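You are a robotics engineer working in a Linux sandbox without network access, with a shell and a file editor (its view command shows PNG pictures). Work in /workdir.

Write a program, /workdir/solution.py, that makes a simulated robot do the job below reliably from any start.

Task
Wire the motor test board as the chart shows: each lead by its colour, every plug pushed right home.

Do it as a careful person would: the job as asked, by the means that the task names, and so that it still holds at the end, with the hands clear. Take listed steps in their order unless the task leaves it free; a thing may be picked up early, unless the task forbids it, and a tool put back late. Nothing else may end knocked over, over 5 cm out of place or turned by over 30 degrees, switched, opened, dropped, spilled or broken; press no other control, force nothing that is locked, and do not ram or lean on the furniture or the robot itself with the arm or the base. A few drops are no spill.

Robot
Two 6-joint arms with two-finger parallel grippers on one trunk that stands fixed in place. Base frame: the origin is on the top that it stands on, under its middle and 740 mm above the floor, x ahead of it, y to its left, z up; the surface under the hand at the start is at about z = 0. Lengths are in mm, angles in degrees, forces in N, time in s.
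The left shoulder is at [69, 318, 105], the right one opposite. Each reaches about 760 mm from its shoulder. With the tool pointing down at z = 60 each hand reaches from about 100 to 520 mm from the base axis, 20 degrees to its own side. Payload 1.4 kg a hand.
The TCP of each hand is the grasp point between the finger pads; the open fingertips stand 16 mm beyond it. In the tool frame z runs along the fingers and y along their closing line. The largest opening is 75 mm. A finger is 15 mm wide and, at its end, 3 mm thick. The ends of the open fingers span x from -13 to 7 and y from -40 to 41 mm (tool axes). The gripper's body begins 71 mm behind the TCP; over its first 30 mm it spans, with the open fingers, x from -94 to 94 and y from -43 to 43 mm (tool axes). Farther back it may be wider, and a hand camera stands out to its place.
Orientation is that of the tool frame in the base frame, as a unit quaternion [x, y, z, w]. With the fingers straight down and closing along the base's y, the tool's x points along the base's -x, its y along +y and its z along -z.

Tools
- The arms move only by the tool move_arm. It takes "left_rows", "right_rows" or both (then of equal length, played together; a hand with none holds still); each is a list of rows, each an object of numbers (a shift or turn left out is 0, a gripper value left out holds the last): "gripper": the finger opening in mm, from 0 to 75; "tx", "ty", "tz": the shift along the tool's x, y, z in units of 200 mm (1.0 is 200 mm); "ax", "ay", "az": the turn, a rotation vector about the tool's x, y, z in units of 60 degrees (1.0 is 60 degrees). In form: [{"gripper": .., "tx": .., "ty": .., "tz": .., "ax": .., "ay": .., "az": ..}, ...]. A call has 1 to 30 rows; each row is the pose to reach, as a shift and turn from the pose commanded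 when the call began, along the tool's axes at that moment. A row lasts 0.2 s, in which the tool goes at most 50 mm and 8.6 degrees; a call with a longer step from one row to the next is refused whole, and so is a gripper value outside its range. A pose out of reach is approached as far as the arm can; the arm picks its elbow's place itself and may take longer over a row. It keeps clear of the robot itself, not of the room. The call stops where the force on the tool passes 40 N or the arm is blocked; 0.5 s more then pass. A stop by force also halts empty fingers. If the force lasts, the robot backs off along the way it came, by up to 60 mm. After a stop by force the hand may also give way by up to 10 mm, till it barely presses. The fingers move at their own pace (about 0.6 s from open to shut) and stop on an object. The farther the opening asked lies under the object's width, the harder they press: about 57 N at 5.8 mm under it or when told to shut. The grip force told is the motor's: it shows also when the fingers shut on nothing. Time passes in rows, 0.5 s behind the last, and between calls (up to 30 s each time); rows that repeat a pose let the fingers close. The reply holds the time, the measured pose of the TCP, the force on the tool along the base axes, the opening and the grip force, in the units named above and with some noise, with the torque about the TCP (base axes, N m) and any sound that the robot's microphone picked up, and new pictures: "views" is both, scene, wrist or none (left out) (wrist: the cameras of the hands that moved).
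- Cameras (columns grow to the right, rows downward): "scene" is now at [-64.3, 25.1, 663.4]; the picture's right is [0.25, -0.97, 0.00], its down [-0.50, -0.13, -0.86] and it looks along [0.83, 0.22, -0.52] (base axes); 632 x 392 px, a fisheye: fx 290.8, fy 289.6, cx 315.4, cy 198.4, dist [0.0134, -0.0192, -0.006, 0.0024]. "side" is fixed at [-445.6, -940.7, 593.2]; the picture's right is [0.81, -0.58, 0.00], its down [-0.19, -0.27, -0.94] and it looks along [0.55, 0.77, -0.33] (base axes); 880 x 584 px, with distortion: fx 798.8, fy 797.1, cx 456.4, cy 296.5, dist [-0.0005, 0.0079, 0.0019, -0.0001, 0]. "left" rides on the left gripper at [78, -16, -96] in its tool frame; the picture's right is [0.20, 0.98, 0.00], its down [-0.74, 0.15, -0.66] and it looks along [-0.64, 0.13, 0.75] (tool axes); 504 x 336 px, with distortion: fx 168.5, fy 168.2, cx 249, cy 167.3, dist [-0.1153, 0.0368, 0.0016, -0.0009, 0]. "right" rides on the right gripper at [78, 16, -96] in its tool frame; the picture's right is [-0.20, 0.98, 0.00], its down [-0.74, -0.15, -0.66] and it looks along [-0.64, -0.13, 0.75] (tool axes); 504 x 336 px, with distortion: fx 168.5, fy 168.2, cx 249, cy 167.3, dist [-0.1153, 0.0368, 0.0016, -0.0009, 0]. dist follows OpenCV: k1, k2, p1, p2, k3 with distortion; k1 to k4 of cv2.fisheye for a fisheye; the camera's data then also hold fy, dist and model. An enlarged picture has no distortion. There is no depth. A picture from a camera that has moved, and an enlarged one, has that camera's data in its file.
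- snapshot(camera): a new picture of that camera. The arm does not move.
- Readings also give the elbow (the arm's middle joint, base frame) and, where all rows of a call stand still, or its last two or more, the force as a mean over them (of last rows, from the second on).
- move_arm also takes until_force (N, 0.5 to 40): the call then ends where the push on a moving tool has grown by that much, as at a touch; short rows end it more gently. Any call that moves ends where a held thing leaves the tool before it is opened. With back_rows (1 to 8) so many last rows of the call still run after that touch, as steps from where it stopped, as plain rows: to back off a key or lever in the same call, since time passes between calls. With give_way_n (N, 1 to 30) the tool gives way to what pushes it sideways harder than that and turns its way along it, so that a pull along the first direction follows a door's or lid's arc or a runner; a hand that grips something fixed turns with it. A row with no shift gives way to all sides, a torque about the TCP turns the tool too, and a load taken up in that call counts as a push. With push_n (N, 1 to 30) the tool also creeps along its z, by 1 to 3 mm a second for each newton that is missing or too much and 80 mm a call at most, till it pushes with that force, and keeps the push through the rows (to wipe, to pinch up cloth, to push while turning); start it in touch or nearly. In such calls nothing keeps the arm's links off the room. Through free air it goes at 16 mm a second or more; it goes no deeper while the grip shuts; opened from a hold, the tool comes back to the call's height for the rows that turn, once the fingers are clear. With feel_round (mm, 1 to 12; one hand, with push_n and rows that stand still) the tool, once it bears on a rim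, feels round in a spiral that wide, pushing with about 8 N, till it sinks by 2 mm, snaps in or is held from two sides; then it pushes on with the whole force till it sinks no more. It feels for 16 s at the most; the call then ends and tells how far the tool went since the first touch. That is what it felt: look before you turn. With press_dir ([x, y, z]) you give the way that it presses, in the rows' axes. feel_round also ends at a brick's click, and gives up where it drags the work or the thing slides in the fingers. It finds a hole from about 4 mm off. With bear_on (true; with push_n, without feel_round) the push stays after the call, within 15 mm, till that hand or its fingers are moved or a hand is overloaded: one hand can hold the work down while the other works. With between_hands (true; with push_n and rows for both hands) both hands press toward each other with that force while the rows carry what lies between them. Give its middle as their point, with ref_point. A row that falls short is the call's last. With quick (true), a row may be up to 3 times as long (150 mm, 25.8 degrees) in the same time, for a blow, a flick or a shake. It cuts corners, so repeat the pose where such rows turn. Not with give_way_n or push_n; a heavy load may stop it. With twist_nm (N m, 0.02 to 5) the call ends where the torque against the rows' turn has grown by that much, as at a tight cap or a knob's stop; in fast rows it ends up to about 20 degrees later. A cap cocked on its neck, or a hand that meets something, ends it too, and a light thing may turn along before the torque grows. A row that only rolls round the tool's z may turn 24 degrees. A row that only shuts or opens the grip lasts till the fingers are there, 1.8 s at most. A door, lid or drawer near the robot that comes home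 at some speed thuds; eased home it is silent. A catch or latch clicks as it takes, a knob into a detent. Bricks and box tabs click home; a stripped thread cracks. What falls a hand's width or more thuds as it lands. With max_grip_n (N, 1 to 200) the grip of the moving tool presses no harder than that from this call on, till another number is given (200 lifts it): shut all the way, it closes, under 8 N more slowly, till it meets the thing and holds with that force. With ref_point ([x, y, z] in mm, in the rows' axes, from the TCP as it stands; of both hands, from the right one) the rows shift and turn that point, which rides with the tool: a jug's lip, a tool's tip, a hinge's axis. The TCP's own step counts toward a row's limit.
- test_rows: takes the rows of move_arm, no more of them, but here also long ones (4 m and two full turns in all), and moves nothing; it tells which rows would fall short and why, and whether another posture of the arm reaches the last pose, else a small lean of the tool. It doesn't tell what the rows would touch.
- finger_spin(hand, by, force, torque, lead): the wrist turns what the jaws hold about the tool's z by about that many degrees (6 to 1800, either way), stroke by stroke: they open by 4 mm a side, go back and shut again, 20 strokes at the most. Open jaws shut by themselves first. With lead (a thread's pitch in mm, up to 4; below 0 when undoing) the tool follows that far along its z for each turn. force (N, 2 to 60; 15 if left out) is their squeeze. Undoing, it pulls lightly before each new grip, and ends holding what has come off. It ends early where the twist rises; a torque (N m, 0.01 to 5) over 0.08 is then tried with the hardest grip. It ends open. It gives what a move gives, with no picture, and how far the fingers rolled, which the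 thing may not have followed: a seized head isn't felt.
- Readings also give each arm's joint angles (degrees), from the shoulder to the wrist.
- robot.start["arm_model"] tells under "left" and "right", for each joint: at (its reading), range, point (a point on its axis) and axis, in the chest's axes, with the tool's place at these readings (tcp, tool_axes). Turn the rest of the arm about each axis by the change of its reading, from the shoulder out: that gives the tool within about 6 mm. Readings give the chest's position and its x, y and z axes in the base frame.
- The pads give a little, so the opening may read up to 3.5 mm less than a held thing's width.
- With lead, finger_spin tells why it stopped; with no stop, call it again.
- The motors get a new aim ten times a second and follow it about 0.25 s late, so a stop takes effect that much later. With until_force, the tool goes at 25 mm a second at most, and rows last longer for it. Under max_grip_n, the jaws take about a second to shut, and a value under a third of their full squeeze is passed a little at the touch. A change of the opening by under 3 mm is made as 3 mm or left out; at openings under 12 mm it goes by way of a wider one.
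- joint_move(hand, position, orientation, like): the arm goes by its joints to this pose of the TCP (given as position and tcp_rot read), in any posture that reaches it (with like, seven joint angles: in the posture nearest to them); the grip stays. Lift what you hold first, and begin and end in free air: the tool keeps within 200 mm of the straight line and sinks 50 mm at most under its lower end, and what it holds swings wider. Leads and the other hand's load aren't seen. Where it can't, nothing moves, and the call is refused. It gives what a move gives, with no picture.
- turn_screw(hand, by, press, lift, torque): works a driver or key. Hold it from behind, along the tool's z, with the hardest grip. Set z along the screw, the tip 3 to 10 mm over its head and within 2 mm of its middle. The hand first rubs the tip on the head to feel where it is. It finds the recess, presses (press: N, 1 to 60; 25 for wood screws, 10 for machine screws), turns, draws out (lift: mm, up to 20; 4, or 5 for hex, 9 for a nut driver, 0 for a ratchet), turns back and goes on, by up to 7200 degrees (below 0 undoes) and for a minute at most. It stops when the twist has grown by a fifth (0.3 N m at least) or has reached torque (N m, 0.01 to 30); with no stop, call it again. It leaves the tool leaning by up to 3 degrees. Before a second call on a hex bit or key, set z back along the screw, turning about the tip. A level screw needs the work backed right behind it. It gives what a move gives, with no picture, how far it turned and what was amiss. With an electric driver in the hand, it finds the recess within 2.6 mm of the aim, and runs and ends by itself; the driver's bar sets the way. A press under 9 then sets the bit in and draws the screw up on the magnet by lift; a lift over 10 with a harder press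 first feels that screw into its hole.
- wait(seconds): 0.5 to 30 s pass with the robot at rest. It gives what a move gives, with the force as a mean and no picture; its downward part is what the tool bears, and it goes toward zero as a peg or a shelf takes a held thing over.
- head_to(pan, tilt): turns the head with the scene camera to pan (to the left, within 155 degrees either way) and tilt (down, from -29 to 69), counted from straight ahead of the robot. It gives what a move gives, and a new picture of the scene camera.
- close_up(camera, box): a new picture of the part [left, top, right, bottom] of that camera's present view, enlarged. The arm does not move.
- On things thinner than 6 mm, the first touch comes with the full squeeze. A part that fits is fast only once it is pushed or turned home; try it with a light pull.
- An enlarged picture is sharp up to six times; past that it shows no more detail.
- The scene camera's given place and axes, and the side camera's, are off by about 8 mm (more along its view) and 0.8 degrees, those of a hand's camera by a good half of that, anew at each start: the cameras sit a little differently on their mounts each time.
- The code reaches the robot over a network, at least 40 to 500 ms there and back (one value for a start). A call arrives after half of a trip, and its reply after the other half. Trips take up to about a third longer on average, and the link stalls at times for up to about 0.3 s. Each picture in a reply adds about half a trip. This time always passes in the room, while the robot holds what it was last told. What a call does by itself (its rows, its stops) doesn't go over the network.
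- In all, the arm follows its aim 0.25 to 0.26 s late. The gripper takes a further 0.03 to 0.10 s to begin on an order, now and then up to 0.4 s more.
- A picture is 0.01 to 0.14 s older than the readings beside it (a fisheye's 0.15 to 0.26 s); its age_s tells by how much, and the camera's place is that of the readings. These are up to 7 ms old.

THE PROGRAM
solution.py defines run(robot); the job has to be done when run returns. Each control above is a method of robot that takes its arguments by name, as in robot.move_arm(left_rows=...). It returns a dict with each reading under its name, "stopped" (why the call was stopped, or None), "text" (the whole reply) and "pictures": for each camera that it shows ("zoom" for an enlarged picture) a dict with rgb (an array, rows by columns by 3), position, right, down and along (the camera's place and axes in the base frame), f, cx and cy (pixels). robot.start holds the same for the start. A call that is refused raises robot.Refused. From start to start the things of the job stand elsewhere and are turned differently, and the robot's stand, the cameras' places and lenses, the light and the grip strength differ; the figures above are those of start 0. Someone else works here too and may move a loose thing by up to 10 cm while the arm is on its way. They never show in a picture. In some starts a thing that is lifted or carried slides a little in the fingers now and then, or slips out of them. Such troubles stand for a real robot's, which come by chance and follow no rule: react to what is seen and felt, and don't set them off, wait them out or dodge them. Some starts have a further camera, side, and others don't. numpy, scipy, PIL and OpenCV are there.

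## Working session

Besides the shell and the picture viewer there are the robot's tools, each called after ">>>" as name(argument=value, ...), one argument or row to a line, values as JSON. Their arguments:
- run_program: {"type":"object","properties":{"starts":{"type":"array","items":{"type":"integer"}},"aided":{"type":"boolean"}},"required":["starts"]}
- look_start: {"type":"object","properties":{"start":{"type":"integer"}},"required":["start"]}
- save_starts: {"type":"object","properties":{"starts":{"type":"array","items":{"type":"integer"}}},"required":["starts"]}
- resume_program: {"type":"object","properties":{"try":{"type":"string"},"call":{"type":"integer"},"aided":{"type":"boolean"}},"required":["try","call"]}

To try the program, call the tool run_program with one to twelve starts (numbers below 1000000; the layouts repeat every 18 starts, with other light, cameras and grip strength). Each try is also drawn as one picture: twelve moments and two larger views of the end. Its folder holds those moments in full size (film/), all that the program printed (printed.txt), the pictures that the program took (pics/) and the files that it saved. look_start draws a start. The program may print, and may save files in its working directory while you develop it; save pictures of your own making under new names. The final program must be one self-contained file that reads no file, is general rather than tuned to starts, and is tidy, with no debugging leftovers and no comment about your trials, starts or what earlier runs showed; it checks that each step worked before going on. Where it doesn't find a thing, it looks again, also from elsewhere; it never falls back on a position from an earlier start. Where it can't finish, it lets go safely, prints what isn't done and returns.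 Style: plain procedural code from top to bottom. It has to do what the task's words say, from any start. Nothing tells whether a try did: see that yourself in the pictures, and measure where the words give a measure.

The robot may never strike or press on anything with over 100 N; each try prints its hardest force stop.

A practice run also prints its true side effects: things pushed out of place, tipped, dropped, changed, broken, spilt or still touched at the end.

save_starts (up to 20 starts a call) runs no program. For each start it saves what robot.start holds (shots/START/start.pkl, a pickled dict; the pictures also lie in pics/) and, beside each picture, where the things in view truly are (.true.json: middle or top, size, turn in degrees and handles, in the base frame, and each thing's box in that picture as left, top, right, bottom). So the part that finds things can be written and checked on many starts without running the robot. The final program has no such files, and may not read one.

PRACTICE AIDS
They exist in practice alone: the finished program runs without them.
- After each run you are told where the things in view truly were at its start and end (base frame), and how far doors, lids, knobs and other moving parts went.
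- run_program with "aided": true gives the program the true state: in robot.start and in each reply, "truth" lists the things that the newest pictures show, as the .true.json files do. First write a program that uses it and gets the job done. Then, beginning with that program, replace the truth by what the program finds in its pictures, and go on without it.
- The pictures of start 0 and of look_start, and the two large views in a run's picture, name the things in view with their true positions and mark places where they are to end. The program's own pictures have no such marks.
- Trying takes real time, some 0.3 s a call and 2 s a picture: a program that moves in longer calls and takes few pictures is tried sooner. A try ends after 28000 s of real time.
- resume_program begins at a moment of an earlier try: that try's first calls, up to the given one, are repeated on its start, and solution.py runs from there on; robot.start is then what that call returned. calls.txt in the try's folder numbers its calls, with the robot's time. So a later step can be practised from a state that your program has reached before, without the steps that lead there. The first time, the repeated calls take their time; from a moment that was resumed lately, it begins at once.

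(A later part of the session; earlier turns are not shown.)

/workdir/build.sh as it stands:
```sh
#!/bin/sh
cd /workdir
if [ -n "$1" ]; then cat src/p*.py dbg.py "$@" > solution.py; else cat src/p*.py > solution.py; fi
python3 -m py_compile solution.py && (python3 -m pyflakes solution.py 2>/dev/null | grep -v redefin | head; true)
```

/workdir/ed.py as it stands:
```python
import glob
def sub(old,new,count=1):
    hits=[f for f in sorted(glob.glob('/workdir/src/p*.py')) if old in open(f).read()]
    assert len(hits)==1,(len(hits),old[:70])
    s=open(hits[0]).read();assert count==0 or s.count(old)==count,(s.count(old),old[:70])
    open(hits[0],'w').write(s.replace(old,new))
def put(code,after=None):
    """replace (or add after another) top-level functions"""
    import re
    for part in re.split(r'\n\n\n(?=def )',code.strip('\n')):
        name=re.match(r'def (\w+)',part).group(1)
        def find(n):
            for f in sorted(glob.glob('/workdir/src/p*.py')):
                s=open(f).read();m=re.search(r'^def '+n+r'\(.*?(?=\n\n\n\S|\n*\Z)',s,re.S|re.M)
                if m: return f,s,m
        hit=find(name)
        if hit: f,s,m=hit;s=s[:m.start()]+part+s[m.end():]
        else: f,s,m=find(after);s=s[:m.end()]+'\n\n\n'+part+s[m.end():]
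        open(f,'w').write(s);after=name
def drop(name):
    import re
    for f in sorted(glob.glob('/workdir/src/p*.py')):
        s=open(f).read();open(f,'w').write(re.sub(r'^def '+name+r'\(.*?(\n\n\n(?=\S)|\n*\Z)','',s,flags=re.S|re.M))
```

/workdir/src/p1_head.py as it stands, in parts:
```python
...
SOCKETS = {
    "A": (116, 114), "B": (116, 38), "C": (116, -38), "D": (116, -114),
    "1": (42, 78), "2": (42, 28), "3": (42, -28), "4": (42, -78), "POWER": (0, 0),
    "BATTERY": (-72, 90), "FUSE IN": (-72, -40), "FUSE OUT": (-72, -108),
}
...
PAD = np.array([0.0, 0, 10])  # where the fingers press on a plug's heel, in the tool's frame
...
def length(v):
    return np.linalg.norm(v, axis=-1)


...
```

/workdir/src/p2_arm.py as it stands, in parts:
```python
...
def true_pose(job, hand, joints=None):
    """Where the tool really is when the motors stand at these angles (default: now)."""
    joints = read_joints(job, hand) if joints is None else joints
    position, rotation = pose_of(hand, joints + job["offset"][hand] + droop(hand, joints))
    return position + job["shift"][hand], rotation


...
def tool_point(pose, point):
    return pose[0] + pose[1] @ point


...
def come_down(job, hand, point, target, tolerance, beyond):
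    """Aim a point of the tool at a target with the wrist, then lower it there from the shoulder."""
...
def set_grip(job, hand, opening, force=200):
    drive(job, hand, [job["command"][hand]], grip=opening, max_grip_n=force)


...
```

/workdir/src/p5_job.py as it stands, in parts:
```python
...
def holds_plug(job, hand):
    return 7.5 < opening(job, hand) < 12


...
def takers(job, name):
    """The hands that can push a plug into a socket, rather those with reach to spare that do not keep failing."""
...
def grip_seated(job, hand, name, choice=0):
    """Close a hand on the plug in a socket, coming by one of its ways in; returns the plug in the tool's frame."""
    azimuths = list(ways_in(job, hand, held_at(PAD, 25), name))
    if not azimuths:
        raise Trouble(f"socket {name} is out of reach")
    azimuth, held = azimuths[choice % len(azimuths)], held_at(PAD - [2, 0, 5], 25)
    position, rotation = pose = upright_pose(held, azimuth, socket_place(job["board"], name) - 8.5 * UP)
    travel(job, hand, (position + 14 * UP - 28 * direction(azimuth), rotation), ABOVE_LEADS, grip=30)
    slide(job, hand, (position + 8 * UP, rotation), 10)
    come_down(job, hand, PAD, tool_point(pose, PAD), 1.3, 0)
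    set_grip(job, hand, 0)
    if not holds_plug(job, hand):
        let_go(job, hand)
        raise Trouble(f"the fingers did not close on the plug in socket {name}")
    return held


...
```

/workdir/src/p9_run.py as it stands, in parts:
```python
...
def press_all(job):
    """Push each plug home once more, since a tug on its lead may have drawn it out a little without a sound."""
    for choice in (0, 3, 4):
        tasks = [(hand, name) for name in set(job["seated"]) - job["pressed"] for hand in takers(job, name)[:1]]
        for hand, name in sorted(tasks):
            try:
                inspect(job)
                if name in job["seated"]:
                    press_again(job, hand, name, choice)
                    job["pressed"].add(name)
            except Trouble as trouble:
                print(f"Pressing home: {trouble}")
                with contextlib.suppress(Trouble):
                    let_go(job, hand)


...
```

```bash
cd /workdir && for s in 77 78; do echo == $s; grep -A200 -m1 PRESS runs/064_start$s/log.txt | cut -c1-150 | head -60; done
```

```text
== 77
[1364 t1772 r2219] PRESS left 1 0 {}
[1370 t1780 r2227]   shut 9.9 [0.9 0.4 0. ]
[1379 t1788 r2246]   pressed 8.4/-0 9.2/12 13.9/23
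[1383 t1793 r2251] PRESS left 2 0 {}
[1389 t1801 r2262]   shut 9.9 [ 0.4  0.3 -1.4]
[1398 t1809 r2281]   pressed 9.8/1 10.3/14 15.0/23
[1402 t1816 r2287] PRESS left 3 0 {}
[1408 t1824 r2300]   shut 10.1 [-0.4 -0.9 -1.6]
[1417 t1832 r2322]   pressed 10.1/2 10.7/14 15.7/23
[1421 t1839 r2329] PRESS left 4 0 {}
[1427 t1847 r2342]   shut 9.9 [ 0.2 -0.4 -0.2]
[1436 t1856 r2360]   pressed 8.7/2 9.4/12 14.5/24
[1440 t1863 r2366] PRESS left A 0 {}
[1452 t1875 r2395]   shut 10.1 [-1.2 -0.  -1.9]
[1461 t1883 r2415]   pressed 10.4/1 11.5/13 16.8/22
[1465 t1888 r2420] PRESS left B 0 {'1': (45, 3)}
[1474 t1898 r2437]   shut 9.9 [ 0.   0.6 -0. ]
[1483 t1906 r2458]   pressed 8.5/0 9.7/14 14.8/24
[1487 t1912 r2463] PRESS left BATTERY 0 {'1': (45, 3)}
[1494 t1921 r2474]   shut 10.1 [-1.3 -1.2 -0.4]
[1503 t1929 r2492]   pressed 8.8/1 10.0/12 10.8/20
[1507 t1935 r2497] PRESS left C 0 {'1': (45, 3)}
[1512 t1942 r2508]   shut 9.9 [1.8 0.1 3.7]
[1521 t1951 r2534]   pressed 4.8/1 6.2/9 11.5/22
[1525 t1957 r2540] PRESS left D 0 {'1': (45, 2)}
[1531 t1966 r2553]   shut 9.9 [ 0.5 -0.6  2.3]
[1540 t1974 r2578]   pressed 6.2/1 7.2/12 11.2/24
[1544 t1981 r2583] PRESS left FUSE IN 0 {'1': (45, 2)}
[1550 t1991 r2596]   shut 10.3 [ 0.2  0.1 -0.6]
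[1559 t1998 r2614]   pressed 9.0/0 9.5/14 12.7/21
[1563 t2006 r2621] PRESS left FUSE OUT 0 {'1': (45, 2)}
[1570 t2017 r2637]   shut 10.6 [-0.1  0.1 -0.1]
[1582 t2025 r2657]   pressed 8.5/1 9.3/14 9.3/14 9.3/14 9.3/14 11.4/16
[1586 t2032 r2663] PRESS left POWER 0 {'1': (45, 2)}
[1592 t2041 r2674]   shut 10.6 [1.1 0.6 1.1]
[1603 t2049 r2692]   pressed 7.3/0 8.1/7 8.1/7 8.1/7 8.7/16
== 78
[1018 t1312 r1696] PRESS left 1 0 {}
[1028 t1326 r1706]   shut 9.9 [-1.2 -1.4  0.1]
[1037 t1336 r1723]   pressed 8.3/1 10.1/15 15.5/25
[1041 t1344 r1730] PRESS left A 0 {}
[1048 t1356 r1745]   shut 10.4 [-1.2 -1.   0.8]
[1057 t1366 r1768]   pressed 7.7/2 10.5/16 15.1/25
[1061 t1374 r1773] PRESS left BATTERY 0 {}
[1067 t1384 r1781]   shut 9.9 [-1.3 -2.3  0.6]
[1076 t1393 r1800]   pressed 7.8/-0 9.4/11 15.9/22
[1080 t1402 r1806] PRESS right 2 0 {}
[1086 t1412 r1816]   shut 9.9 [-0.3  1.1  0.8]
[1095 t1421 r1839]   pressed 7.7/1 10.0/14 13.9/24
[1099 t1429 r1845] PRESS right 3 0 {}
[1108 t1441 r1869]   shut 10.4 [-0.9  0.6  2.6]
[1117 t1450 r1897]   pressed 5.9/2 7.4/11 13.3/22
[1121 t1458 r1903] PRESS right 4 0 {}
[1127 t1467 r1915]   shut 9.9 [-1.1  1.  -0.1]
[1136 t1476 r1944]   pressed 8.6/-1 10.4/13 14.7/24
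[1140 t1484 r1951] PRESS right B 0 {}
[1152 t1499 r1981]   shut 9.5 [-10.9  -8.7  -3.5]
[1161 t1509 r2009]   pressed 11.9/1 14.0/13 18.5/24
[1165 t1518 r2016] PRESS right C 0 {'B': (44, 3), 'C': (44, 3), '3': (45, 4)}
[1174 t1529 r2035]   shut 10.4 [-0.9  0.1  1.8]
[1183 t1539 r2059]   pressed 6.7/1 8.8/13 13.8/22
[1187 t1546 r2066] PRESS right D 0 {'3': (45, 3)}
[1193 t1555 r2080]   shut 9.9 [-0.1 -0.2 -0.2]
[1202 t1565 r2107]   pressed 8.7/-0 11.4/10 16.2/22
[1206 t1572 r2113] PRESS right FUSE IN 0 {'3': (45, 3)}
[1212 t1582 r2126]   shut 10.4 [ 0.6 -0.1 -0.7]
[1221 t1591 r2147]   pressed 9.2/1 10.5/13 15.4/21
[1225 t1599 r2153] PRESS right FUSE OUT 0 {'3': (45, 3)}
[1230 t1608 r2160]   shut 10.0 [-0.9 -0.2 -1.5]
[1242 t1616 r2176]   pressed 10.0/1 11.0/12 11.0/12 11.0/12 11.0/12 13.0/17
[1246 t1623 r2182] PRESS right POWER 0 {'3': (45, 3)}
[1256 t1636 r2198]   shut 10.0 [-0.7  0.4 -0. ]
[1265 t1646 r2222]   pressed 8.5/0 10.1/12 17.0/21
```

```bash
cd /workdir && cat > e_.py <<'EOF'
from ed import *
sub('''    """Push each plug home once more, since a tug on its lead may have drawn it out a little without a sound."""
    for choice in (0, 3, 4):
        tasks = [(hand, name) for name in set(job["seated"]) - job["pressed"] for hand in takers(job, name)[:1]]
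        for hand, name in sorted(tasks):
''','''    """Push each plug home once more, since a tug on its lead may have drawn it out a little without a sound.

    The far ones come first, because the hand brushes the nearer leads as it reaches over them.
    """
    for choice in (0, 3, 4):
        tasks = [(hand, name) for name in set(job["seated"]) - job["pressed"] for hand in takers(job, name)[:1]]
        for hand, name in sorted(tasks, key=lambda task: (-SOCKETS[task[1]][0], task)):
''')
sub('''    come_down(job, hand, PAD, tool_point(pose, PAD), 1.3, 0)
    set_grip(job, hand, 0)
    if not holds_plug(job, hand):
''','''    come_down(job, hand, PAD, tool_point(pose, PAD), 1.3, 0)
    if length(tool_point(true_pose(job, hand), PAD) - tool_point(pose, PAD)) < 8:
        set_grip(job, hand, 0)
    if not holds_plug(job, hand):
''')
EOF
python3 e_.py && ./build.sh && awk 'length>120' src/*.py; OMP_NUM_THREADS=1 python3 mock.py 053_start41
```

```text
053_start41 [280.6 238.    4.4] 12 12 1448 cpu 46 | yellow l112 put[ 99 320] l80 lay[ 37 165] w[ 39 104] l78 w[ 39 104] | green r80 put[ -99 -320] l80 lay[  18 -152] w[  39 -104] l79 w[  39 -104] | blue l91 lay[ 96 262] w[-11 104] l80 w[ 39 104] | white r80 put[ -99 -320] l80 lay[ -25 -164] w[  39 -104] l78 w[  39 -104] | black l98 put[ 99 320] l80 lay[-156 -231] w[ -90 -138] l66 w[-56 -52] | red l91 lay[ 36 193] w[-70 140] l83 w[-70  60]
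```

```bash
cd /workdir && cp -r src src_065 && cat src/p*.py | cmp - solution.py
```

```text
(no output)
```

>>> run_program(
  starts=[80,81,82,83,84,85,86,87,88,89,90,91],
)

```text
start 80: the program ran to its end; ended at 4242 s after 2851 calls; force stops 1, the hardest at 45 N; side effects: none; picture: runs/065_start80/film.png
truly, at the start (base frame, mm): red lead middle [198.0, 600.0, 3.0]; red plug middle [148.0, 531.0, 6.0], turned -22.0 degrees; red plug middle [187.0, 516.0, 6.0], turned 159.0 degrees; black lead middle [396.0, 502.0, 3.0]; black plug middle [333.0, 446.0, 6.0], turned -34.0 degrees; black plug middle [368.0, 423.0, 6.0], turned 147.0 degrees; blue lead middle [543.0, 522.0, 3.0]; blue plug middle [494.0, 453.0, 6.0], turned -22.0 degrees; blue plug middle [533.0, 438.0, 6.0], turned 159.0 degrees; yellow lead middle [508.0, 610.0, 3.0]; yellow plug middle [454.0, 546.0, 6.0], turned -26.0 degrees; yellow plug middle [492.0, 527.0, 6.0], turned 155.0 degrees; green lead middle [404.0, -451.0, 4.0]; green plug middle [427.0, -371.0, 7.0], turned -99.0 degrees; green plug middle [466.0, -392.0, 6.0], turned 149.0 degrees; white lead middle [419.0, -383.0, 3.0]
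truly, at the end (base frame, mm): red lead middle [260.0, 58.0, 49.0]; red plug middle [267.0, 123.0, 44.0], turned 104.0 degrees; red plug middle [247.0, -5.0, 44.0], turned 144.0 degrees; black lead middle [288.0, -21.0, 60.0]; black plug middle [325.0, 23.0, 44.0], turned -145.0 degrees; black plug middle [237.0, -73.0, 44.0], turned -119.0 degrees; blue lead middle [445.0, 75.0, 75.0]; blue plug middle [456.0, 119.0, 44.0], turned -179.0 degrees; blue plug middle [378.0, 94.0, 44.0], turned -143.0 degrees; yellow lead middle [446.0, 55.0, 72.0]; yellow plug middle [445.0, 44.0, 44.0], turned 171.0 degrees; yellow plug middle [370.0, 45.0, 44.0], turned 164.0 degrees; green lead middle [417.0, -405.0, 4.0]; green plug middle [452.0, -331.0, 8.0], turned -75.0 degrees; green plug middle [467.0, -342.0, 6.0], turned 155.0 degrees; white lead middle [400.0, -97.0, 60.0]
green lead: it is caught in a cloth and would drag it out of place
black lead: the plug does not go into socket FUSE OUT
white lead: the plug has come out of socket D
black lead: the plug cannot be stood up
black lead: the plug cannot be stood up
white lead: a plug has popped out on the way
black lead: the plug has come out of socket FUSE OUT
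white lead: the plug has slipped in the fingers
white lead: the fingers did not close on the plug alone
white lead: the plug has slipped in the fingers
black lead: a plug has popped out on the way
red lead: the plug has come out of socket BATTERY
red lead: a plug has popped out on the way
white lead: the plug has come out of socket 4
red lead: a cable is pinched together with the plug
red lead: the plug has slipped in the fingers
white lead: a plug has popped out on the way
red lead: the plug has come out of socket BATTERY
white lead: the plug has slipped in the fingers
white lead: the plug does not show clearly
red lead: the fingers did not close on the plug alone
red lead: the fingers did not close on the plug alone
red lead: the fingers did not close on the plug alone
red lead: a plug has popped out on the way
white lead: the plug has come out of socket 4
Not done: green into C, green into 3, white into 4.

start 81: the program ran to its end; ended at 1417 s after 1158 calls; force stops 0; side effects: none; picture: runs/065_start81/film.png
truly, at the start (base frame, mm): red lead middle [155.0, 516.0, 3.0]; red plug middle [153.0, 432.0, 6.0], turned 12.0 degrees; red plug middle [194.0, 441.0, 6.0], turned -167.0 degrees; black lead middle [312.0, 469.0, 3.0]; black plug middle [271.0, 395.0, 6.0], turned -15.0 degrees; black plug middle [312.0, 385.0, 6.0], turned 166.0 degrees; blue lead middle [490.0, 428.0, 3.0]; blue plug middle [466.0, 347.0, 6.0], turned -3.0 degrees; blue plug middle [508.0, 345.0, 6.0], turned 178.0 degrees; yellow lead middle [505.0, 489.0, 4.0]; yellow plug middle [482.0, 407.0, 6.0], turned -7.0 degrees; yellow plug middle [523.0, 406.0, 6.0], turned -2.0 degrees; green lead middle [454.0, -535.0, 3.0]; green plug middle [434.0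, -453.0, 6.0], turned -180.0 degrees; green plug middle [476.0, -453.0, 6.0], turned -1.0 degrees; white lead middle [568.0, -617.0, 3.0]
truly, at the end (base frame, mm): red lead middle [298.0, 11.0, 63.0]; red plug middle [270.0, 79.0, 44.0], turned 108.0 degrees; red plug middle [268.0, -51.0, 44.0], turned -171.0 degrees; black lead middle [306.0, -44.0, 64.0]; black plug middle [340.0, -12.0, 44.0], turned 113.0 degrees; black plug middle [267.0, -119.0, 44.0], turned 99.0 degrees; blue lead middle [437.0, 53.0, 68.0]; blue plug middle [458.0, 100.0, 44.0], turned 131.0 degrees; blue plug middle [384.0, 65.0, 44.0], turned -103.0 degrees; yellow lead middle [444.0, -5.0, 83.0]; yellow plug middle [457.0, 24.0, 44.0], turned 167.0 degrees; yellow plug middle [383.0, 15.0, 44.0], turned -64.0 degrees; green lead middle [458.0, -54.0, 69.0]; green plug middle [456.0, -51.0, 44.0], turned 13.0 degrees; green plug middle [382.0, -40.0, 44.0], turned -75.0 degrees; white lead middle [444.0, -81.0, 62.0]
yellow lead: the plug has slipped in the fingers
Pressing home: the fingers did not close on the plug in socket C
Pressing home: the fingers did not close on the plug in socket C
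The board is wired as the chart shows.

start 82: the program ran to its end; ended at 1420 s after 1134 calls; force stops 0; side effects: none; picture: runs/065_start82/film.png
truly, at the start (base frame, mm): red lead middle [122.0, 686.0, 3.0]; red plug middle [103.0, 604.0, 6.0], turned 1.0 degrees; red plug middle [145.0, 605.0, 6.0], turned -178.0 degrees; black lead middle [267.0, 716.0, 3.0]; black plug middle [238.0, 636.0, 6.0], turned -7.0 degrees; black plug middle [280.0, 632.0, 6.0], turned 175.0 degrees; blue lead middle [370.0, 630.0, 3.0]; blue plug middle [317.0, 564.0, 6.0], turned -25.0 degrees; blue plug middle [355.0, 547.0, 6.0], turned 156.0 degrees; yellow lead middle [451.0, 638.0, 3.0]; yellow plug middle [424.0, 558.0, 6.0], turned -5.0 degrees; yellow plug middle [465.0, 555.0, 6.0], turned 176.0 degrees; green lead middle [430.0, -394.0, 4.0]; green plug middle [423.0, -307.0, 8.0], turned -59.0 degrees; green plug middle [471.0, -322.0, 6.0], turned 166.0 degrees; white lead middle [587.0, -361.0, 3.0]
truly, at the end (base frame, mm): red lead middle [253.0, 186.0, 57.0]; red plug middle [240.0, 141.0, 44.0], turned 116.0 degrees; red plug middle [253.0, 271.0, 44.0], turned 169.0 degrees; black lead middle [304.0, 107.0, 63.0]; black plug middle [235.0, 73.0, 44.0], turned 107.0 degrees; black plug middle [316.0, 175.0, 44.0], turned -139.0 degrees; blue lead middle [416.0, 280.0, 51.0]; blue plug middle [442.0, 278.0, 44.0], turned -161.0 degrees; blue plug middle [365.0, 249.0, 44.0], turned -166.0 degrees; yellow lead middle [417.0, 170.0, 79.0]; yellow plug middle [435.0, 202.0, 44.0], turned -175.0 degrees; yellow plug middle [360.0, 199.0, 44.0], turned -42.0 degrees; green lead middle [427.0, -371.0, 10.0]; green plug middle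 [425.0, -270.0, 13.0], turned -98.0 degrees; green plug middle [476.0, -320.0, 6.0], turned 169.0 degrees; white lead middle [393.0, 32.0, 74.0]
yellow lead: the fingers did not close on the plug alone
green lead: it is caught in a cloth and would drag it out of place
blue lead: the plug has slipped in the fingers
Not done: green into C, green into 3.

start 83: the program ran to its end; ended at 2001 s after 1659 calls; force stops 0; side effects: none; picture: runs/065_start83/film.png
truly, at the start (base frame, mm): red lead middle [114.0, 802.0, 3.0]; red plug middle [90.0, 721.0, 6.0], turned -3.0 degrees; red plug middle [132.0, 720.0, 6.0], turned 178.0 degrees; black lead middle [305.0, 745.0, 3.0]; black plug middle [258.0, 675.0, 6.0], turned -20.0 degrees; black plug middle [298.0, 661.0, 6.0], turned 161.0 degrees; blue lead middle [391.0, 702.0, 3.0]; blue plug middle [355.0, 625.0, 6.0], turned -11.0 degrees; blue plug middle [396.0, 617.0, 6.0], turned 170.0 degrees; yellow lead middle [498.0, 742.0, 3.0]; yellow plug middle [455.0, 669.0, 6.0], turned -17.0 degrees; yellow plug middle [495.0, 658.0, 6.0], turned 164.0 degrees; green lead middle [378.0, -185.0, 3.0]; green plug middle [355.0, -103.0, 6.0], turned -178.0 degrees; green plug middle [397.0, -103.0, 6.0], turned 1.0 degrees; white lead middle [538.0, -276.0, 3.0]
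truly, at the end (base frame, mm): red lead middle [197.0, 274.0, 60.0]; red plug middle [203.0, 226.0, 44.0], turned 88.0 degrees; red plug middle [202.0, 356.0, 44.0], turned -142.0 degrees; black lead middle [265.0, 208.0, 57.0]; black plug middle [203.0, 158.0, 44.0], turned 113.0 degrees; black plug middle [275.0, 266.0, 44.0], turned -102.0 degrees; blue lead middle [367.0, 383.0, 54.0]; blue plug middle [316.0, 345.0, 44.0], turned 123.0 degrees; blue plug middle [389.0, 381.0, 44.0], turned -53.0 degrees; yellow lead middle [361.0, 313.0, 55.0]; yellow plug middle [316.0, 295.0, 44.0], turned 154.0 degrees; yellow plug middle [390.0, 305.0, 44.0], turned 157.0 degrees; green lead middle [376.0, 200.0, 70.0]; green plug middle [391.0, 229.0, 44.0], turned -37.0 degrees; green plug middle [316.0, 239.0, 44.0], turned -172.0 degrees; white lead middle [368.0, 133.0, 84.0]
yellow lead: the pin does not come to rest beside its socket
yellow lead: the plug snapped in but did not go right home
yellow lead: the fingers did not close on the plug alone
blue lead: stopped in row 1 (left hand): the held thing left the tool; the commanded pose is now the measured one
white lead: the fingers did not close on the plug alone
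white lead: the fingers did not close on the plug alone
The board is wired as the chart shows.

start 84: the program ran to its end; ended at 2092 s after 1531 calls; force stops 1, the hardest at 40 N; side effects: none; picture: runs/065_start84/film.png
truly, at the start (base frame, mm): red lead middle [189.0, 728.0, 3.0]; red plug middle [164.0, 647.0, 6.0], turned -4.0 degrees; red plug middle [205.0, 645.0, 6.0], turned 178.0 degrees; black lead middle [262.0, 633.0, 3.0]; black plug middle [267.0, 549.0, 6.0], turned 17.0 degrees; black plug middle [307.0, 562.0, 6.0], turned -162.0 degrees; blue lead middle [389.0, 639.0, 3.0]; blue plug middle [347.0, 566.0, 6.0], turned -16.0 degrees; blue plug middle [387.0, 554.0, 6.0], turned 165.0 degrees; yellow lead middle [465.0, 583.0, 3.0]; yellow plug middle [478.0, 500.0, 6.0], turned 22.0 degrees; yellow plug middle [516.0, 516.0, 6.0], turned -157.0 degrees; green lead middle [428.0, -284.0, 3.0]; green plug middle [381.0, -214.0, 6.0], turned -160.0 degrees; green plug middle [421.0, -200.0, 6.0], turned 19.0 degrees; white lead middle [497.0, -357.0, 3.0]
truly, at the end (base frame, mm): red lead middle [202.0, 195.0, 54.0]; red plug middle [209.0, 246.0, 44.0], turned -139.0 degrees; red plug middle [209.0, 116.0, 44.0], turned -168.0 degrees; black lead middle [271.0, 88.0, 59.0]; black plug middle [210.0, 47.0, 44.0], turned 99.0 degrees; black plug middle [281.0, 156.0, 44.0], turned -147.0 degrees; blue lead middle [388.0, 256.0, 83.0]; blue plug middle [322.0, 235.0, 44.0], turned 100.0 degrees; blue plug middle [395.0, 272.0, 44.0], turned 151.0 degrees; yellow lead middle [380.0, 210.0, 78.0]; yellow plug middle [396.0, 196.0, 44.0], turned -177.0 degrees; yellow plug middle [322.0, 185.0, 44.0],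 turned -136.0 degrees; green lead middle [371.0, 94.0, 76.0]; green plug middle [397.0, 120.0, 44.0], turned -51.0 degrees; green plug middle [323.0, 129.0, 44.0], turned 168.0 degrees; white lead middle [370.0, 77.0, 99.0]
green lead: the plug is not where it seemed to be
green lead: stopped in row 4 (left hand): the force on the tool passed its limit at 40 N (the readings are from after the stop); the commanded pose is now the measured one
green lead: the plug is not where it seemed to be
green lead: the plug is not where it seemed to be
green lead: the fingers did not close on the plug alone
green lead: the fingers did not close on the plug alone
green lead: the fingers did not close on the plug alone
red lead: the fingers did not close on the plug alone
red lead: the fingers did not close on the plug alone
The board is wired as the chart shows.

start 85: the program ran to its end; ended at 2210 s after 1723 calls; force stops 0; side effects: none; picture: runs/065_start85/film.png
truly, at the start (base frame, mm): red lead middle [156.0, 825.0, 3.0]; red plug middle [138.0, 743.0, 6.0], turned -178.0 degrees; red plug middle [178.0, 744.0, 6.0], turned -12.0 degrees; black lead middle [222.0, 787.0, 3.0]; black plug middle [244.0, 705.0, 6.0], turned 22.0 degrees; black plug middle [280.0, 725.0, 6.0], turned 26.0 degrees; blue lead middle [432.0, 708.0, 3.0]; blue plug middle [421.0, 625.0, 6.0], turned 6.0 degrees; blue plug middle [462.0, 629.0, 6.0], turned -173.0 degrees; yellow lead middle [556.0, 798.0, 3.0]; yellow plug middle [500.0, 735.0, 6.0], turned -27.0 degrees; green lead middle [408.0, -209.0, 3.0]; green plug middle [368.0, -135.0, 6.0], turned -165.0 degrees; green plug middle [408.0, -125.0, 6.0], turned 14.0 degrees; white lead middle [519.0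, -250.0, 3.0]; white plug middle [484.0, -173.0, 6.0], turned -169.0 degrees
truly, at the end (base frame, mm): red lead middle [188.0, 334.0, 63.0]; red plug middle [197.0, 391.0, 44.0], turned -83.0 degrees; red plug middle [201.0, 260.0, 44.0], turned -174.0 degrees; black lead middle [263.0, 242.0, 55.0]; black plug middle [272.0, 303.0, 44.0], turned 88.0 degrees; black plug middle [203.0, 192.0, 44.0], turned -63.0 degrees; blue lead middle [364.0, 437.0, 82.0]; blue plug middle [311.0, 382.0, 44.0], turned 134.0 degrees; blue plug middle [384.0, 420.0, 44.0], turned -135.0 degrees; yellow lead middle [364.0, 359.0, 72.0]; yellow plug middle [313.0, 332.0, 44.0], turned -60.0 degrees; yellow plug middle [386.0, 344.0, 44.0], turned -148.0 degrees; green lead middle [379.0, 245.0, 80.0]; green plug middle [315.0, 276.0, 44.0], turned 17.0 degrees; green plug middle [389.0, 268.0, 44.0], turned -27.0 degrees; white lead middle [358.0, 188.0, 62.0]
yellow lead: the plug is out of reach
yellow lead: the plug is out of reach
yellow lead: the plug has slipped in the fingers
yellow lead: the fingers did not close on the plug alone
yellow lead: the fingers did not close on the plug alone
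yellow lead: the fingers did not close on the plug alone
yellow lead: the plug does not show clearly
yellow lead: the plug has slipped in the fingers
black lead: the plug cannot be stood up
red lead: the plug cannot be stood up
The board is wired as the chart shows.

start 86: the program ran to its end; ended at 1467 s after 1138 calls; force stops 0; side effects: none; picture: runs/065_start86/film.png
truly, at the start (base frame, mm): red lead middle [251.0, 738.0, 3.0]; red plug middle [218.0, 660.0, 6.0], turned -9.0 degrees; red plug middle [259.0, 654.0, 6.0], turned 172.0 degrees; black lead middle [336.0, 682.0, 3.0]; black plug middle [318.0, 601.0, 6.0], turned -2.0 degrees; black plug middle [360.0, 599.0, 6.0], turned 179.0 degrees; blue lead middle [409.0, 765.0, 3.0]; blue plug middle [369.0, 691.0, 6.0], turned -14.0 degrees; blue plug middle [410.0, 681.0, 6.0], turned 167.0 degrees; yellow lead middle [551.0, 766.0, 3.0]; yellow plug middle [507.0, 694.0, 6.0], turned -17.0 degrees; yellow plug middle [548.0, 682.0, 6.0], turned 164.0 degrees; green lead middle [385.0, -259.0, 3.0]; green plug middle [397.0, -177.0, 7.0], turned -89.0 degrees; green plug middle [437.0, -191.0, 6.0], turned -25.0 degrees; white lead middle [558.0, -299.0, 3.0]
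truly, at the end (base frame, mm): red lead middle [274.0, 261.0, 60.0]; red plug middle [256.0, 204.0, 44.0], turned 171.0 degrees; red plug middle [243.0, 334.0, 44.0], turned -126.0 degrees; black lead middle [325.0, 197.0, 69.0]; black plug middle [264.0, 136.0, 44.0], turned 120.0 degrees; black plug middle [323.0, 252.0, 44.0], turned -124.0 degrees; blue lead middle [421.0, 346.0, 84.0]; blue plug middle [427.0, 377.0, 44.0], turned -144.0 degrees; blue plug middle [357.0, 334.0, 44.0], turned -60.0 degrees; yellow lead middle [414.0, 269.0, 83.0]; yellow plug middle [435.0, 302.0, 44.0], turned -158.0 degrees; yellow plug middle [362.0, 284.0, 44.0], turned -24.0 degrees; green lead middle [394.0, -239.0, 5.0]; green plug middle [420.0, -147.0, 9.0], turned -67.0 degrees; green plug middle [441.0, -190.0, 6.0], turned 166.0 degrees; white lead middle [441.0, 172.0, 56.0]
yellow lead: the fingers did not close on the plug alone
green lead: it is caught in a cloth and would drag it out of place
Not done: green into C, green into 3.

start 87: the program ran to its end; ended at 1993 s after 1643 calls; force stops 0; side effects: none; picture: runs/065_start87/film.png
truly, at the start (base frame, mm): red lead middle [155.0, 782.0, 3.0]; red plug middle [126.0, 702.0, 6.0], turned -6.0 degrees; red plug middle [168.0, 698.0, 6.0], turned 175.0 degrees; black lead middle [410.0, 730.0, 3.0]; black plug middle [407.0, 645.0, 6.0], turned 12.0 degrees; black plug middle [448.0, 654.0, 6.0], turned -167.0 degrees; blue lead middle [326.0, 786.0, 3.0]; blue plug middle [291.0, 709.0, 6.0], turned -10.0 degrees; blue plug middle [332.0, 702.0, 6.0], turned 171.0 degrees; yellow lead middle [536.0, 796.0, 3.0]; yellow plug middle [486.0, 728.0, 6.0], turned -22.0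 degrees; yellow plug middle [525.0, 712.0, 6.0], turned 159.0 degrees; green lead middle [434.0, -207.0, 3.0]; green plug middle [390.0, -136.0, 6.0], turned 16.0 degrees; green plug middle [429.0, -121.0, 6.0], turned 17.0 degrees; white lead middle [467.0, -221.0, 4.0]
truly, at the end (base frame, mm): red lead middle [267.0, 270.0, 57.0]; red plug middle [248.0, 340.0, 44.0], turned -127.0 degrees; red plug middle [258.0, 210.0, 44.0], turned 141.0 degrees; black lead middle [320.0, 189.0, 60.0]; black plug middle [264.0, 142.0, 44.0], turned 165.0 degrees; black plug middle [327.0, 256.0, 44.0], turned -124.0 degrees; blue lead middle [398.0, 373.0, 63.0]; blue plug middle [432.0, 380.0, 44.0], turned -144.0 degrees; blue plug middle [362.0, 337.0, 44.0], turned -136.0 degrees; yellow lead middle [418.0, 269.0, 77.0]; yellow plug middle [439.0, 304.0, 44.0], turned -160.0 degrees; yellow plug middle [366.0, 288.0, 44.0], turned 20.0 degrees; green lead middle [435.0, 197.0, 82.0]; green plug middle [371.0, 232.0, 44.0], turned 9.0 degrees; green plug middle [445.0, 228.0, 44.0], turned -34.0 degrees; white lead middle [438.0, 134.0, 79.0]
yellow lead: the plug does not show clearly
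yellow lead: the plug does not show clearly
green lead: the plug is not where it seemed to be
blue lead: stopped in row 1 (left hand): the held thing left the tool; the commanded pose is now the measured one
blue lead: the fingers did not close on the plug alone
blue lead: the fingers did not close on the plug alone
red lead: the plug has slipped in the fingers
The board is wired as the chart shows.

start 88: the program ran to its end; ended at 1959 s after 1484 calls; force stops 0; side effects: none; picture: runs/065_start88/film.png
truly, at the start (base frame, mm): red lead middle [146.0, 707.0, 4.0]; red plug middle [117.0, 626.0, 6.0], turned 173.0 degrees; red plug middle [159.0, 624.0, 6.0], turned 177.0 degrees; black lead middle [203.0, 699.0, 3.0]; black plug middle [230.0, 619.0, 6.0], turned -140.0 degrees; black plug middle [266.0, 642.0, 6.0], turned -147.0 degrees; blue lead middle [383.0, 635.0, 3.0]; blue plug middle [329.0, 571.0, 6.0], turned -26.0 degrees; blue plug middle [367.0, 553.0, 6.0], turned 155.0 degrees; yellow lead middle [495.0, 581.0, 3.0]; yellow plug middle [485.0, 497.0, 6.0], turned 7.0 degrees; yellow plug middle [527.0, 503.0, 6.0], turned -172.0 degrees; green lead middle [367.0, -369.0, 3.0]; green plug middle [375.0, -285.0, 7.0], turned -70.0 degrees; green plug middle [415.0, -300.0, 6.0], turned 159.0 degrees; white lead middle [552.0, -370.0, 3.0]
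truly, at the end (base frame, mm): red lead middle [207.0, 119.0, 57.0]; red plug middle [207.0, 75.0, 44.0], turned 100.0 degrees; red plug middle [189.0, 203.0, 44.0], turned -156.0 degrees; black lead middle [265.0, 48.0, 92.0]; black plug middle [273.0, 124.0, 44.0], turned 72.0 degrees; black plug middle [216.0, 7.0, 44.0], turned 98.0 degrees; blue lead middle [346.0, 226.0, 88.0]; blue plug middle [372.0, 253.0, 44.0], turned -166.0 degrees; blue plug middle [304.0, 207.0, 44.0], turned 1.0 degrees; yellow lead middle [356.0, 187.0, 53.0]; yellow plug middle [383.0, 177.0, 44.0], turned -162.0 degrees; yellow plug middle [311.0, 157.0, 44.0], turned 173.0 degrees; green lead middle [368.0, -336.0, 6.0]; green plug middle [386.0, -243.0, 9.0], turned -84.0 degrees; green plug middle [430.0, -289.0, 6.0], turned 153.0 degrees; white lead middle [366.0, 16.0, 68.0]
green lead: it is caught in a cloth and would drag it out of place
blue lead: the plug snapped in but did not go right home
blue lead: stopped in row 1 (left hand): the held thing left the tool; the commanded pose is now the measured one
blue lead: stopped in row 1 (left hand): the held thing left the tool; the commanded pose is now the measured one
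blue lead: the plug does not show clearly
blue lead: the plug cannot be stood up
white lead: the plug has slipped in the fingers
white lead: stopped in row 1 (left hand): the held thing left the tool; the commanded pose is now the measured one
Not done: green into C, green into 3.

start 89: the program ran to its end; ended at 1323 s after 1070 calls; force stops 0; side effects: none; picture: runs/065_start89/film.png
truly, at the start (base frame, mm): red lead middle [190.0, 789.0, 3.0]; red plug middle [195.0, 705.0, 6.0], turned 17.0 degrees; red plug middle [235.0, 718.0, 6.0], turned -162.0 degrees; black lead middle [306.0, 782.0, 3.0]; black plug middle [281.0, 701.0, 6.0], turned -4.0 degrees; black plug middle [323.0, 699.0, 6.0], turned 178.0 degrees; blue lead middle [371.0, 806.0, 3.0]; blue plug middle [358.0, 723.0, 6.0], turned 5.0 degrees; blue plug middle [400.0, 727.0, 6.0], turned -174.0 degrees; yellow lead middle [417.0, 709.0, 3.0]; yellow plug middle [403.0, 625.0, 6.0], turned 35.0 degrees; yellow plug middle [438.0, 649.0, 6.0], turned -144.0 degrees; green lead middle [395.0, -247.0, 4.0]; green plug middle [380.0, -164.0, 7.0], turned -62.0 degrees; green plug middle [422.0, -167.0, 6.0], turned 177.0 degrees; white lead middle [553.0, -343.0, 3.0]
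truly, at the end (base frame, mm): red lead middle [265.0, 255.0, 63.0]; red plug middle [257.0, 328.0, 44.0], turned -129.0 degrees; red plug middle [247.0, 198.0, 44.0], turned -95.0 degrees; black lead middle [297.0, 193.0, 54.0]; black plug middle [322.0, 233.0, 44.0], turned 74.0 degrees; black plug middle [242.0, 130.0, 44.0], turned 160.0 degrees; blue lead middle [428.0, 301.0, 81.0]; blue plug middle [446.0, 338.0, 44.0], turned -151.0 degrees; blue plug middle [369.0, 307.0, 44.0], turned -17.0 degrees; yellow lead middle [427.0, 281.0, 60.0]; yellow plug middle [440.0, 262.0, 44.0], turned -162.0 degrees; yellow plug middle [365.0, 258.0, 44.0], turned 16.0 degrees; green lead middle [391.0, -214.0, 5.0]; green plug middle [382.0, -123.0, 9.0], turned -46.0 degrees; green plug middle [433.0, -146.0, 6.0], turned 166.0 degrees; white lead middle [398.0, 111.0, 62.0]
yellow lead: the fingers did not close on the plug alone
green lead: it is caught in a cloth and would drag it out of place
Not done: green into C, green into 3.

start 90: the program ran to its end; ended at 3256 s after 1906 calls; force stops 1, the hardest at 40 N; side effects: none; picture: runs/065_start90/film.png
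truly, at the start (base frame, mm): red lead middle [134.0, 759.0, 3.0]; red plug middle [107.0, 679.0, 6.0], turned -5.0 degrees; red plug middle [149.0, 676.0, 6.0], turned 176.0 degrees; black lead middle [316.0, 774.0, 3.0]; black plug middle [285.0, 695.0, 6.0], turned -7.0 degrees; black plug middle [327.0, 690.0, 6.0], turned 174.0 degrees; blue lead middle [493.0, 672.0, 3.0]; blue plug middle [467.0, 592.0, 6.0], turned -4.0 degrees; blue plug middle [509.0, 589.0, 6.0], turned 177.0 degrees; yellow lead middle [424.0, 684.0, 3.0]; yellow plug middle [394.0, 605.0, 6.0], turned -8.0 degrees; yellow plug middle [435.0, 600.0, 6.0], turned 174.0 degrees; green lead middle [449.0, -236.0, 3.0]; green plug middle [414.0, -159.0, 6.0], turned -170.0 degrees; green plug middle [455.0, -152.0, 6.0], turned 10.0 degrees; white lead middle [531.0, -347.0, 3.0]
truly, at the end (base frame, mm): red lead middle [247.0, 142.0, 58.0]; red plug middle [230.0, 94.0, 44.0], turned 63.0 degrees; red plug middle [268.0, 218.0, 44.0], turned 156.0 degrees; black lead middle [279.0, 68.0, 61.0]; black plug middle [310.0, 111.0, 44.0], turned 75.0 degrees; black plug middle [211.0, 29.0, 44.0], turned 97.0 degrees; blue lead middle [440.0, 161.0, 98.0]; blue plug middle [455.0, 186.0, 44.0], turned -173.0 degrees; blue plug middle [373.0, 174.0, 44.0], turned -85.0 degrees; yellow lead middle [435.0, 107.0, 69.0]; yellow plug middle [359.0, 126.0, 44.0], turned 130.0 degrees; yellow plug middle [432.0, 114.0, 44.0], turned 177.0 degrees; green lead middle [392.0, -14.0, 33.0]; green plug middle [386.0, 74.0, 17.0], turned 161.0 degrees; green plug middle [386.0, 8.0, 17.0], turned 90.0 degrees; white lead middle [354.0, -14.0, 57.0]
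white lead: the plug is not where it seemed to be
white lead: the fingers did not close on the plug alone
white lead: the fingers did not close on the plug alone
white lead: a plug has popped out on the way
green lead: the plug has come out of socket 3
green lead: the plug has come out of socket C
white lead: stopped in row 1 (right hand): the held thing left the tool; the commanded pose is now the measured one
Pressing home: the fingers did not close on the plug in socket B
green lead: no loose plug is in sight and within reach
green lead: no loose plug is in sight and within reach
green lead: no loose plug is in sight and within reach
green lead: no loose plug is in sight and within reach
green lead: no loose plug is in sight and within reach
green lead: the plug is not where it seemed to be
green lead: no loose plug is in sight and within reach
green lead: no loose plug is in sight and within reach
green lead: no loose plug is in sight and within reach
green lead: the plug is out of reach
green lead: no loose plug is in sight and within reach
green lead: no loose plug is in sight and within reach
Not done: green into C, green into 3.

start 91: the program ran to its end; ended at 6021 s after 3919 calls; force stops 2, the hardest at 40 N; side effects: rig board was pushed out of place; picture: runs/065_start91/film.png
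truly, at the start (base frame, mm): red lead middle [21.0, 741.0, 3.0]; red plug middle [48.0, 661.0, 6.0], turned 32.0 degrees; red plug middle [83.0, 684.0, 6.0], turned -147.0 degrees; black lead middle [271.0, 739.0, 3.0]; black plug middle [241.0, 660.0, 6.0], turned -7.0 degrees; black plug middle [283.0, 655.0, 6.0], turned 175.0 degrees; blue lead middle [354.0, 688.0, 3.0]; blue plug middle [352.0, 603.0, 6.0], turned 12.0 degrees; blue plug middle [393.0, 613.0, 6.0], turned -167.0 degrees; yellow lead middle [489.0, 766.0, 3.0]; yellow plug middle [452.0, 690.0, 6.0], turned -13.0 degrees; yellow plug middle [493.0, 682.0, 6.0], turned 168.0 degrees; green lead middle [352.0, -252.0, 3.0]; green plug middle [336.0, -169.0, 6.0], turned 177.0 degrees; green plug middle [378.0, -172.0, 6.0], turned -4.0 degrees; white lead middle [612.0, -326.0, 3.0]
truly, at the end (base frame, mm): red lead middle [86.0, 476.0, 54.0]; red plug middle [37.0, 499.0, 44.0], turned -154.0 degrees; red plug middle [133.0, 411.0, 45.0], turned -115.0 degrees; black lead middle [165.0, 447.0, 59.0]; black plug middle [152.0, 492.0, 44.0], turned 87.0 degrees; black plug middle [184.0, 365.0, 44.0], turned -153.0 degrees; blue lead middle [170.0, 622.0, 71.0]; blue plug middle [145.0, 655.0, 44.0], turned -114.0 degrees; blue plug middle [122.0, 575.0, 44.0], turned -24.0 degrees; yellow lead middle [207.0, 590.0, 83.0]; yellow plug middle [201.0, 604.0, 44.0], turned -9.0 degrees; yellow plug middle [159.0, 542.0, 44.0], turned 34.0 degrees; green lead middle [171.0, 570.0, 38.0]; green plug middle [246.0, 517.0, 21.0], turned -151.0 degrees; green plug middle [142.0, 616.0, 17.0], turned 56.0 degrees; white lead middle [293.0, 99.0, 11.0]
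 lead: no loose plug is in sight and within reach
green lead: no loose plug is in sight and within reach
green lead: no loose plug is in sight and within reach
white lead: the fingers did not close on the plug alone
white lead: stopped in row 1 (left hand): the held thing left the tool; the commanded pose is now the measured one
white lead: the fingers did not close on the plug alone
white lead: a plug has popped out on the way
blue lead: the plug has come out of socket 1
white lead: the fingers did not close on the plug in socket D
white lead: the plug cannot be stood up
white lead: the plug cannot be stood up
white lead: the plug cannot be stood up
white lead: the plug cannot be stood up
white lead: the fingers did not close on the plug in socket D
white lead: the plug cannot be stood up
white lead: the plug cannot be stood up
white lead: the fingers did not close on the plug in socket D
white lead: the plug cannot be stood up
white lead: the plug cannot be stood up
white lead: the arm does not follow
Pressing home: the fingers did not close on the plug in socket A
Pressing home: the fingers did not close on the plug in socket B
Pressing home: the fingers did not close on the plug in socket D
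Pressing home: the fingers did not close on the plug in socket 2
Pressing home: the fingers did not close on the plug in socket POWER
Pressing home: the fingers did not close on the plug in socket BATTERY
Pressing home: the fingers did not close on the plug in socket FUSE OUT
Pressing home: the fingers did not close on the plug in socket A
Pressing home: the fingers did not close on the plug in socket B
Pressing home: the fingers did not close on the plug in socket D
Pressing home: the fingers did not close on the plug in socket 2
Pressing home: the fingers did not close on the plug in socket POWER
Pressing home: the fingers did not close on the plug in socket BATTERY
Pressing home: the fingers did not close on the plug in socket FUSE OUT
Pressing home: the fingers did not close on the plug in socket A
Pressing home: the fingers did not close on the plug in socket B
Pressing home: the fingers did not close on the plug in socket D
Pressing home: the fingers did not close on the plug in socket 2
Pressing home: the fingers did not close on the plug in socket POWER
Pressing home: the fingers did not close on the plug in socket BATTERY
Pressing home: the fingers did not close on the plug in socket FUSE OUT
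Not done: blue into 1, green into C, green into 3, white into 4.
```

```bash
cd /workdir; cat runs/065_start91/printed.txt | head -50; cat zm.py; ls runs/065_start91 runs/065_start91/film; ls runs/065_start91/pics | wc -l; head -5 runs/065_start91/calls.txt; ls -la --time-style=full-iso runs/065_*/film.png
```

```text
yellow lead: the plug has slipped in the fingers
yellow lead: the plug cannot be stood up
green lead: the plug is not where it seemed to be
green lead: the plug is not where it seemed to be
green lead: a plug has popped out on the way
yellow lead: the plug has come out of socket B
yellow lead: the plug has come out of socket 2
green lead: stopped in row 1 (left hand): the held thing left the tool; the commanded pose is now the measured one
green lead: the fingers did not close on the plug alone
green lead: the plug does not show clearly
green lead: the plug has come out of socket C
green lead: the plug is out of reach
green lead: the plug is out of reach
green lead: no loose plug is in sight and within reach
green lead: the plug is out of reach
green lead: the plug is out of reach
green lead: no loose plug is in sight and within reach
red lead: the plug has come out of socket BATTERY
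yellow lead: the plug is not where it seemed to be
yellow lead: the plug is not where it seemed to be
green lead: the fingers did not close on the plug alone
green lead: the plug is not where it seemed to be
green lead: no loose plug is in sight and within reach
green lead: no loose plug is in sight and within reach
green lead: no loose plug is in sight and within reach
green lead: the plug is out of reach
green lead: no loose plug is in sight and within reach
green lead: no loose plug is in sight and within reach
red lead: a plug has popped out on the way
white lead: the plug has come out of socket 4
red lead: the plug has slipped in the fingers
Pressing home: stopped in row 1 (left hand): the force on the tool passed its limit at 40 N (the readings are from after the stop); the commanded pose is now the measured one
green lead: no loose plug is in sight and within reach
green lead: no loose plug is in sight and within reach
green lead: no loose plug is in sight and within reach
green lead: no loose plug is in sight and within reach
green lead: no loose plug is in sight and within reach
white lead: the fingers did not close on the plug alone
white lead: stopped in row 1 (left hand): the held thing left the tool; the commanded pose is now the measured one
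white lead: the fingers did not close on the plug alone
white lead: a plug has popped out on the way
blue lead: the plug has come out of socket 1
white lead: the fingers did not close on the plug in socket D
white lead: the plug cannot be stood up
white lead: the plug cannot be stood up
white lead: the plug cannot be stood up
white lead: the plug cannot be stood up
white lead: the fingers did not close on the plug in socket D
white lead: the plug cannot be stood up
white lead: the plug cannot be stood up
# python3 zm.py RUN a b [kind] : the zoom pictures a..b of a run; kind = h(ead) or w(rist); numbered with their call
import sys,glob,json,cv2,numpy as np,os
d=glob.glob('runs/'+sys.argv[1]+'*')[0];a,b=int(sys.argv[2]),int(sys.argv[3]);kind=(sys.argv[4:]or['hw'])[0]
calls=[l.split() for l in open(d+'/calls.txt')];cu=[(int(c[0]),c[1]) for c in calls if c[3]=='close_up']
F=sorted(glob.glob(d+'/pics/*_zoom.png'),key=lambda f:int(f.split('/')[-1].split('_')[0]));print(len(F),len(cu))
H=int(os.environ.get('H',200));ims=[]
for f,(n,t) in zip(F,cu):
    if not a<=n<=b: continue
    j=json.load(open(f[:-3]+'json'));k='h' if j['position'][2]>550 else 'w'
    if k not in kind: continue
    im=cv2.imread(f);im=cv2.resize(im,(int(im.shape[1]*H/im.shape[0]),H),interpolation=cv2.INTER_AREA);cv2.putText(im,f'{n} t{t}',(3,14),0,.5,(0,255,255),2);ims.append(im)
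W=1600;rows=[[]]
for im in ims:
    if sum(i.shape[1] for i in rows[-1])+im.shape[1]>W: rows.append([])
    rows[-1].append(im)
cv2.imwrite('v/a.png',np.vstack([np.hstack(r+[np.zeros((H,W-sum(i.shape[1] for i in r),3),np.uint8)]) for r in rows]));print(len(ims))
runs/065_start91:
calls.txt
film
film.png
pics
printed.txt
solution.py

runs/065_start91/film:
00_0s.png
01_4134s.png
02_4560s.png
03_4977s.png
04_5120s.png
05_5309s.png
06_5598s.png
07_5676s.png
08_5755s.png
09_5838s.png
10_5946s.png
11_6021s.png
2232
1 1.4 s head_to
2 1.6 s close_up
3 5.3 s move_arm
4 6.2 s joint_move
5 9.7 s move_arm
-rw-r--r-- 1 agent agent 1419287 1970-01-01 00:00:00.000000000 +0000 runs/065_start80/film.png
-rw-r--r-- 1 agent agent 1269958 1970-01-01 00:00:00.000000000 +0000 runs/065_start81/film.png
-rw-r--r-- 1 agent agent 1299801 1970-01-01 00:00:00.000000000 +0000 runs/065_start82/film.png
-rw-r--r-- 1 agent agent 1342353 1970-01-01 00:00:00.000000000 +0000 runs/065_start83/film.png
-rw-r--r-- 1 agent agent 1287614 1970-01-01 00:00:00.000000000 +0000 runs/065_start84/film.png
-rw-r--r-- 1 agent agent 1264930 1970-01-01 00:00:00.000000000 +0000 runs/065_start85/film.png
-rw-r--r-- 1 agent agent 1299265 1970-01-01 00:00:00.000000000 +0000 runs/065_start86/film.png
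-rw-r--r-- 1 agent agent 1264260 1970-01-01 00:00:00.000000000 +0000 runs/065_start87/film.png
-rw-r--r-- 1 agent agent 1369812 1970-01-01 00:00:00.000000000 +0000 runs/065_start88/film.png
-rw-r--r-- 1 agent agent 1257533 1970-01-01 00:00:00.000000000 +0000 runs/065_start89/film.png
-rw-r--r-- 1 agent agent 1367622 1970-01-01 00:00:00.000000000 +0000 runs/065_start90/film.png
-rw-r--r-- 1 agent agent 1155419 1970-01-01 00:00:00.000000000 +0000 runs/065_start91/film.png
```

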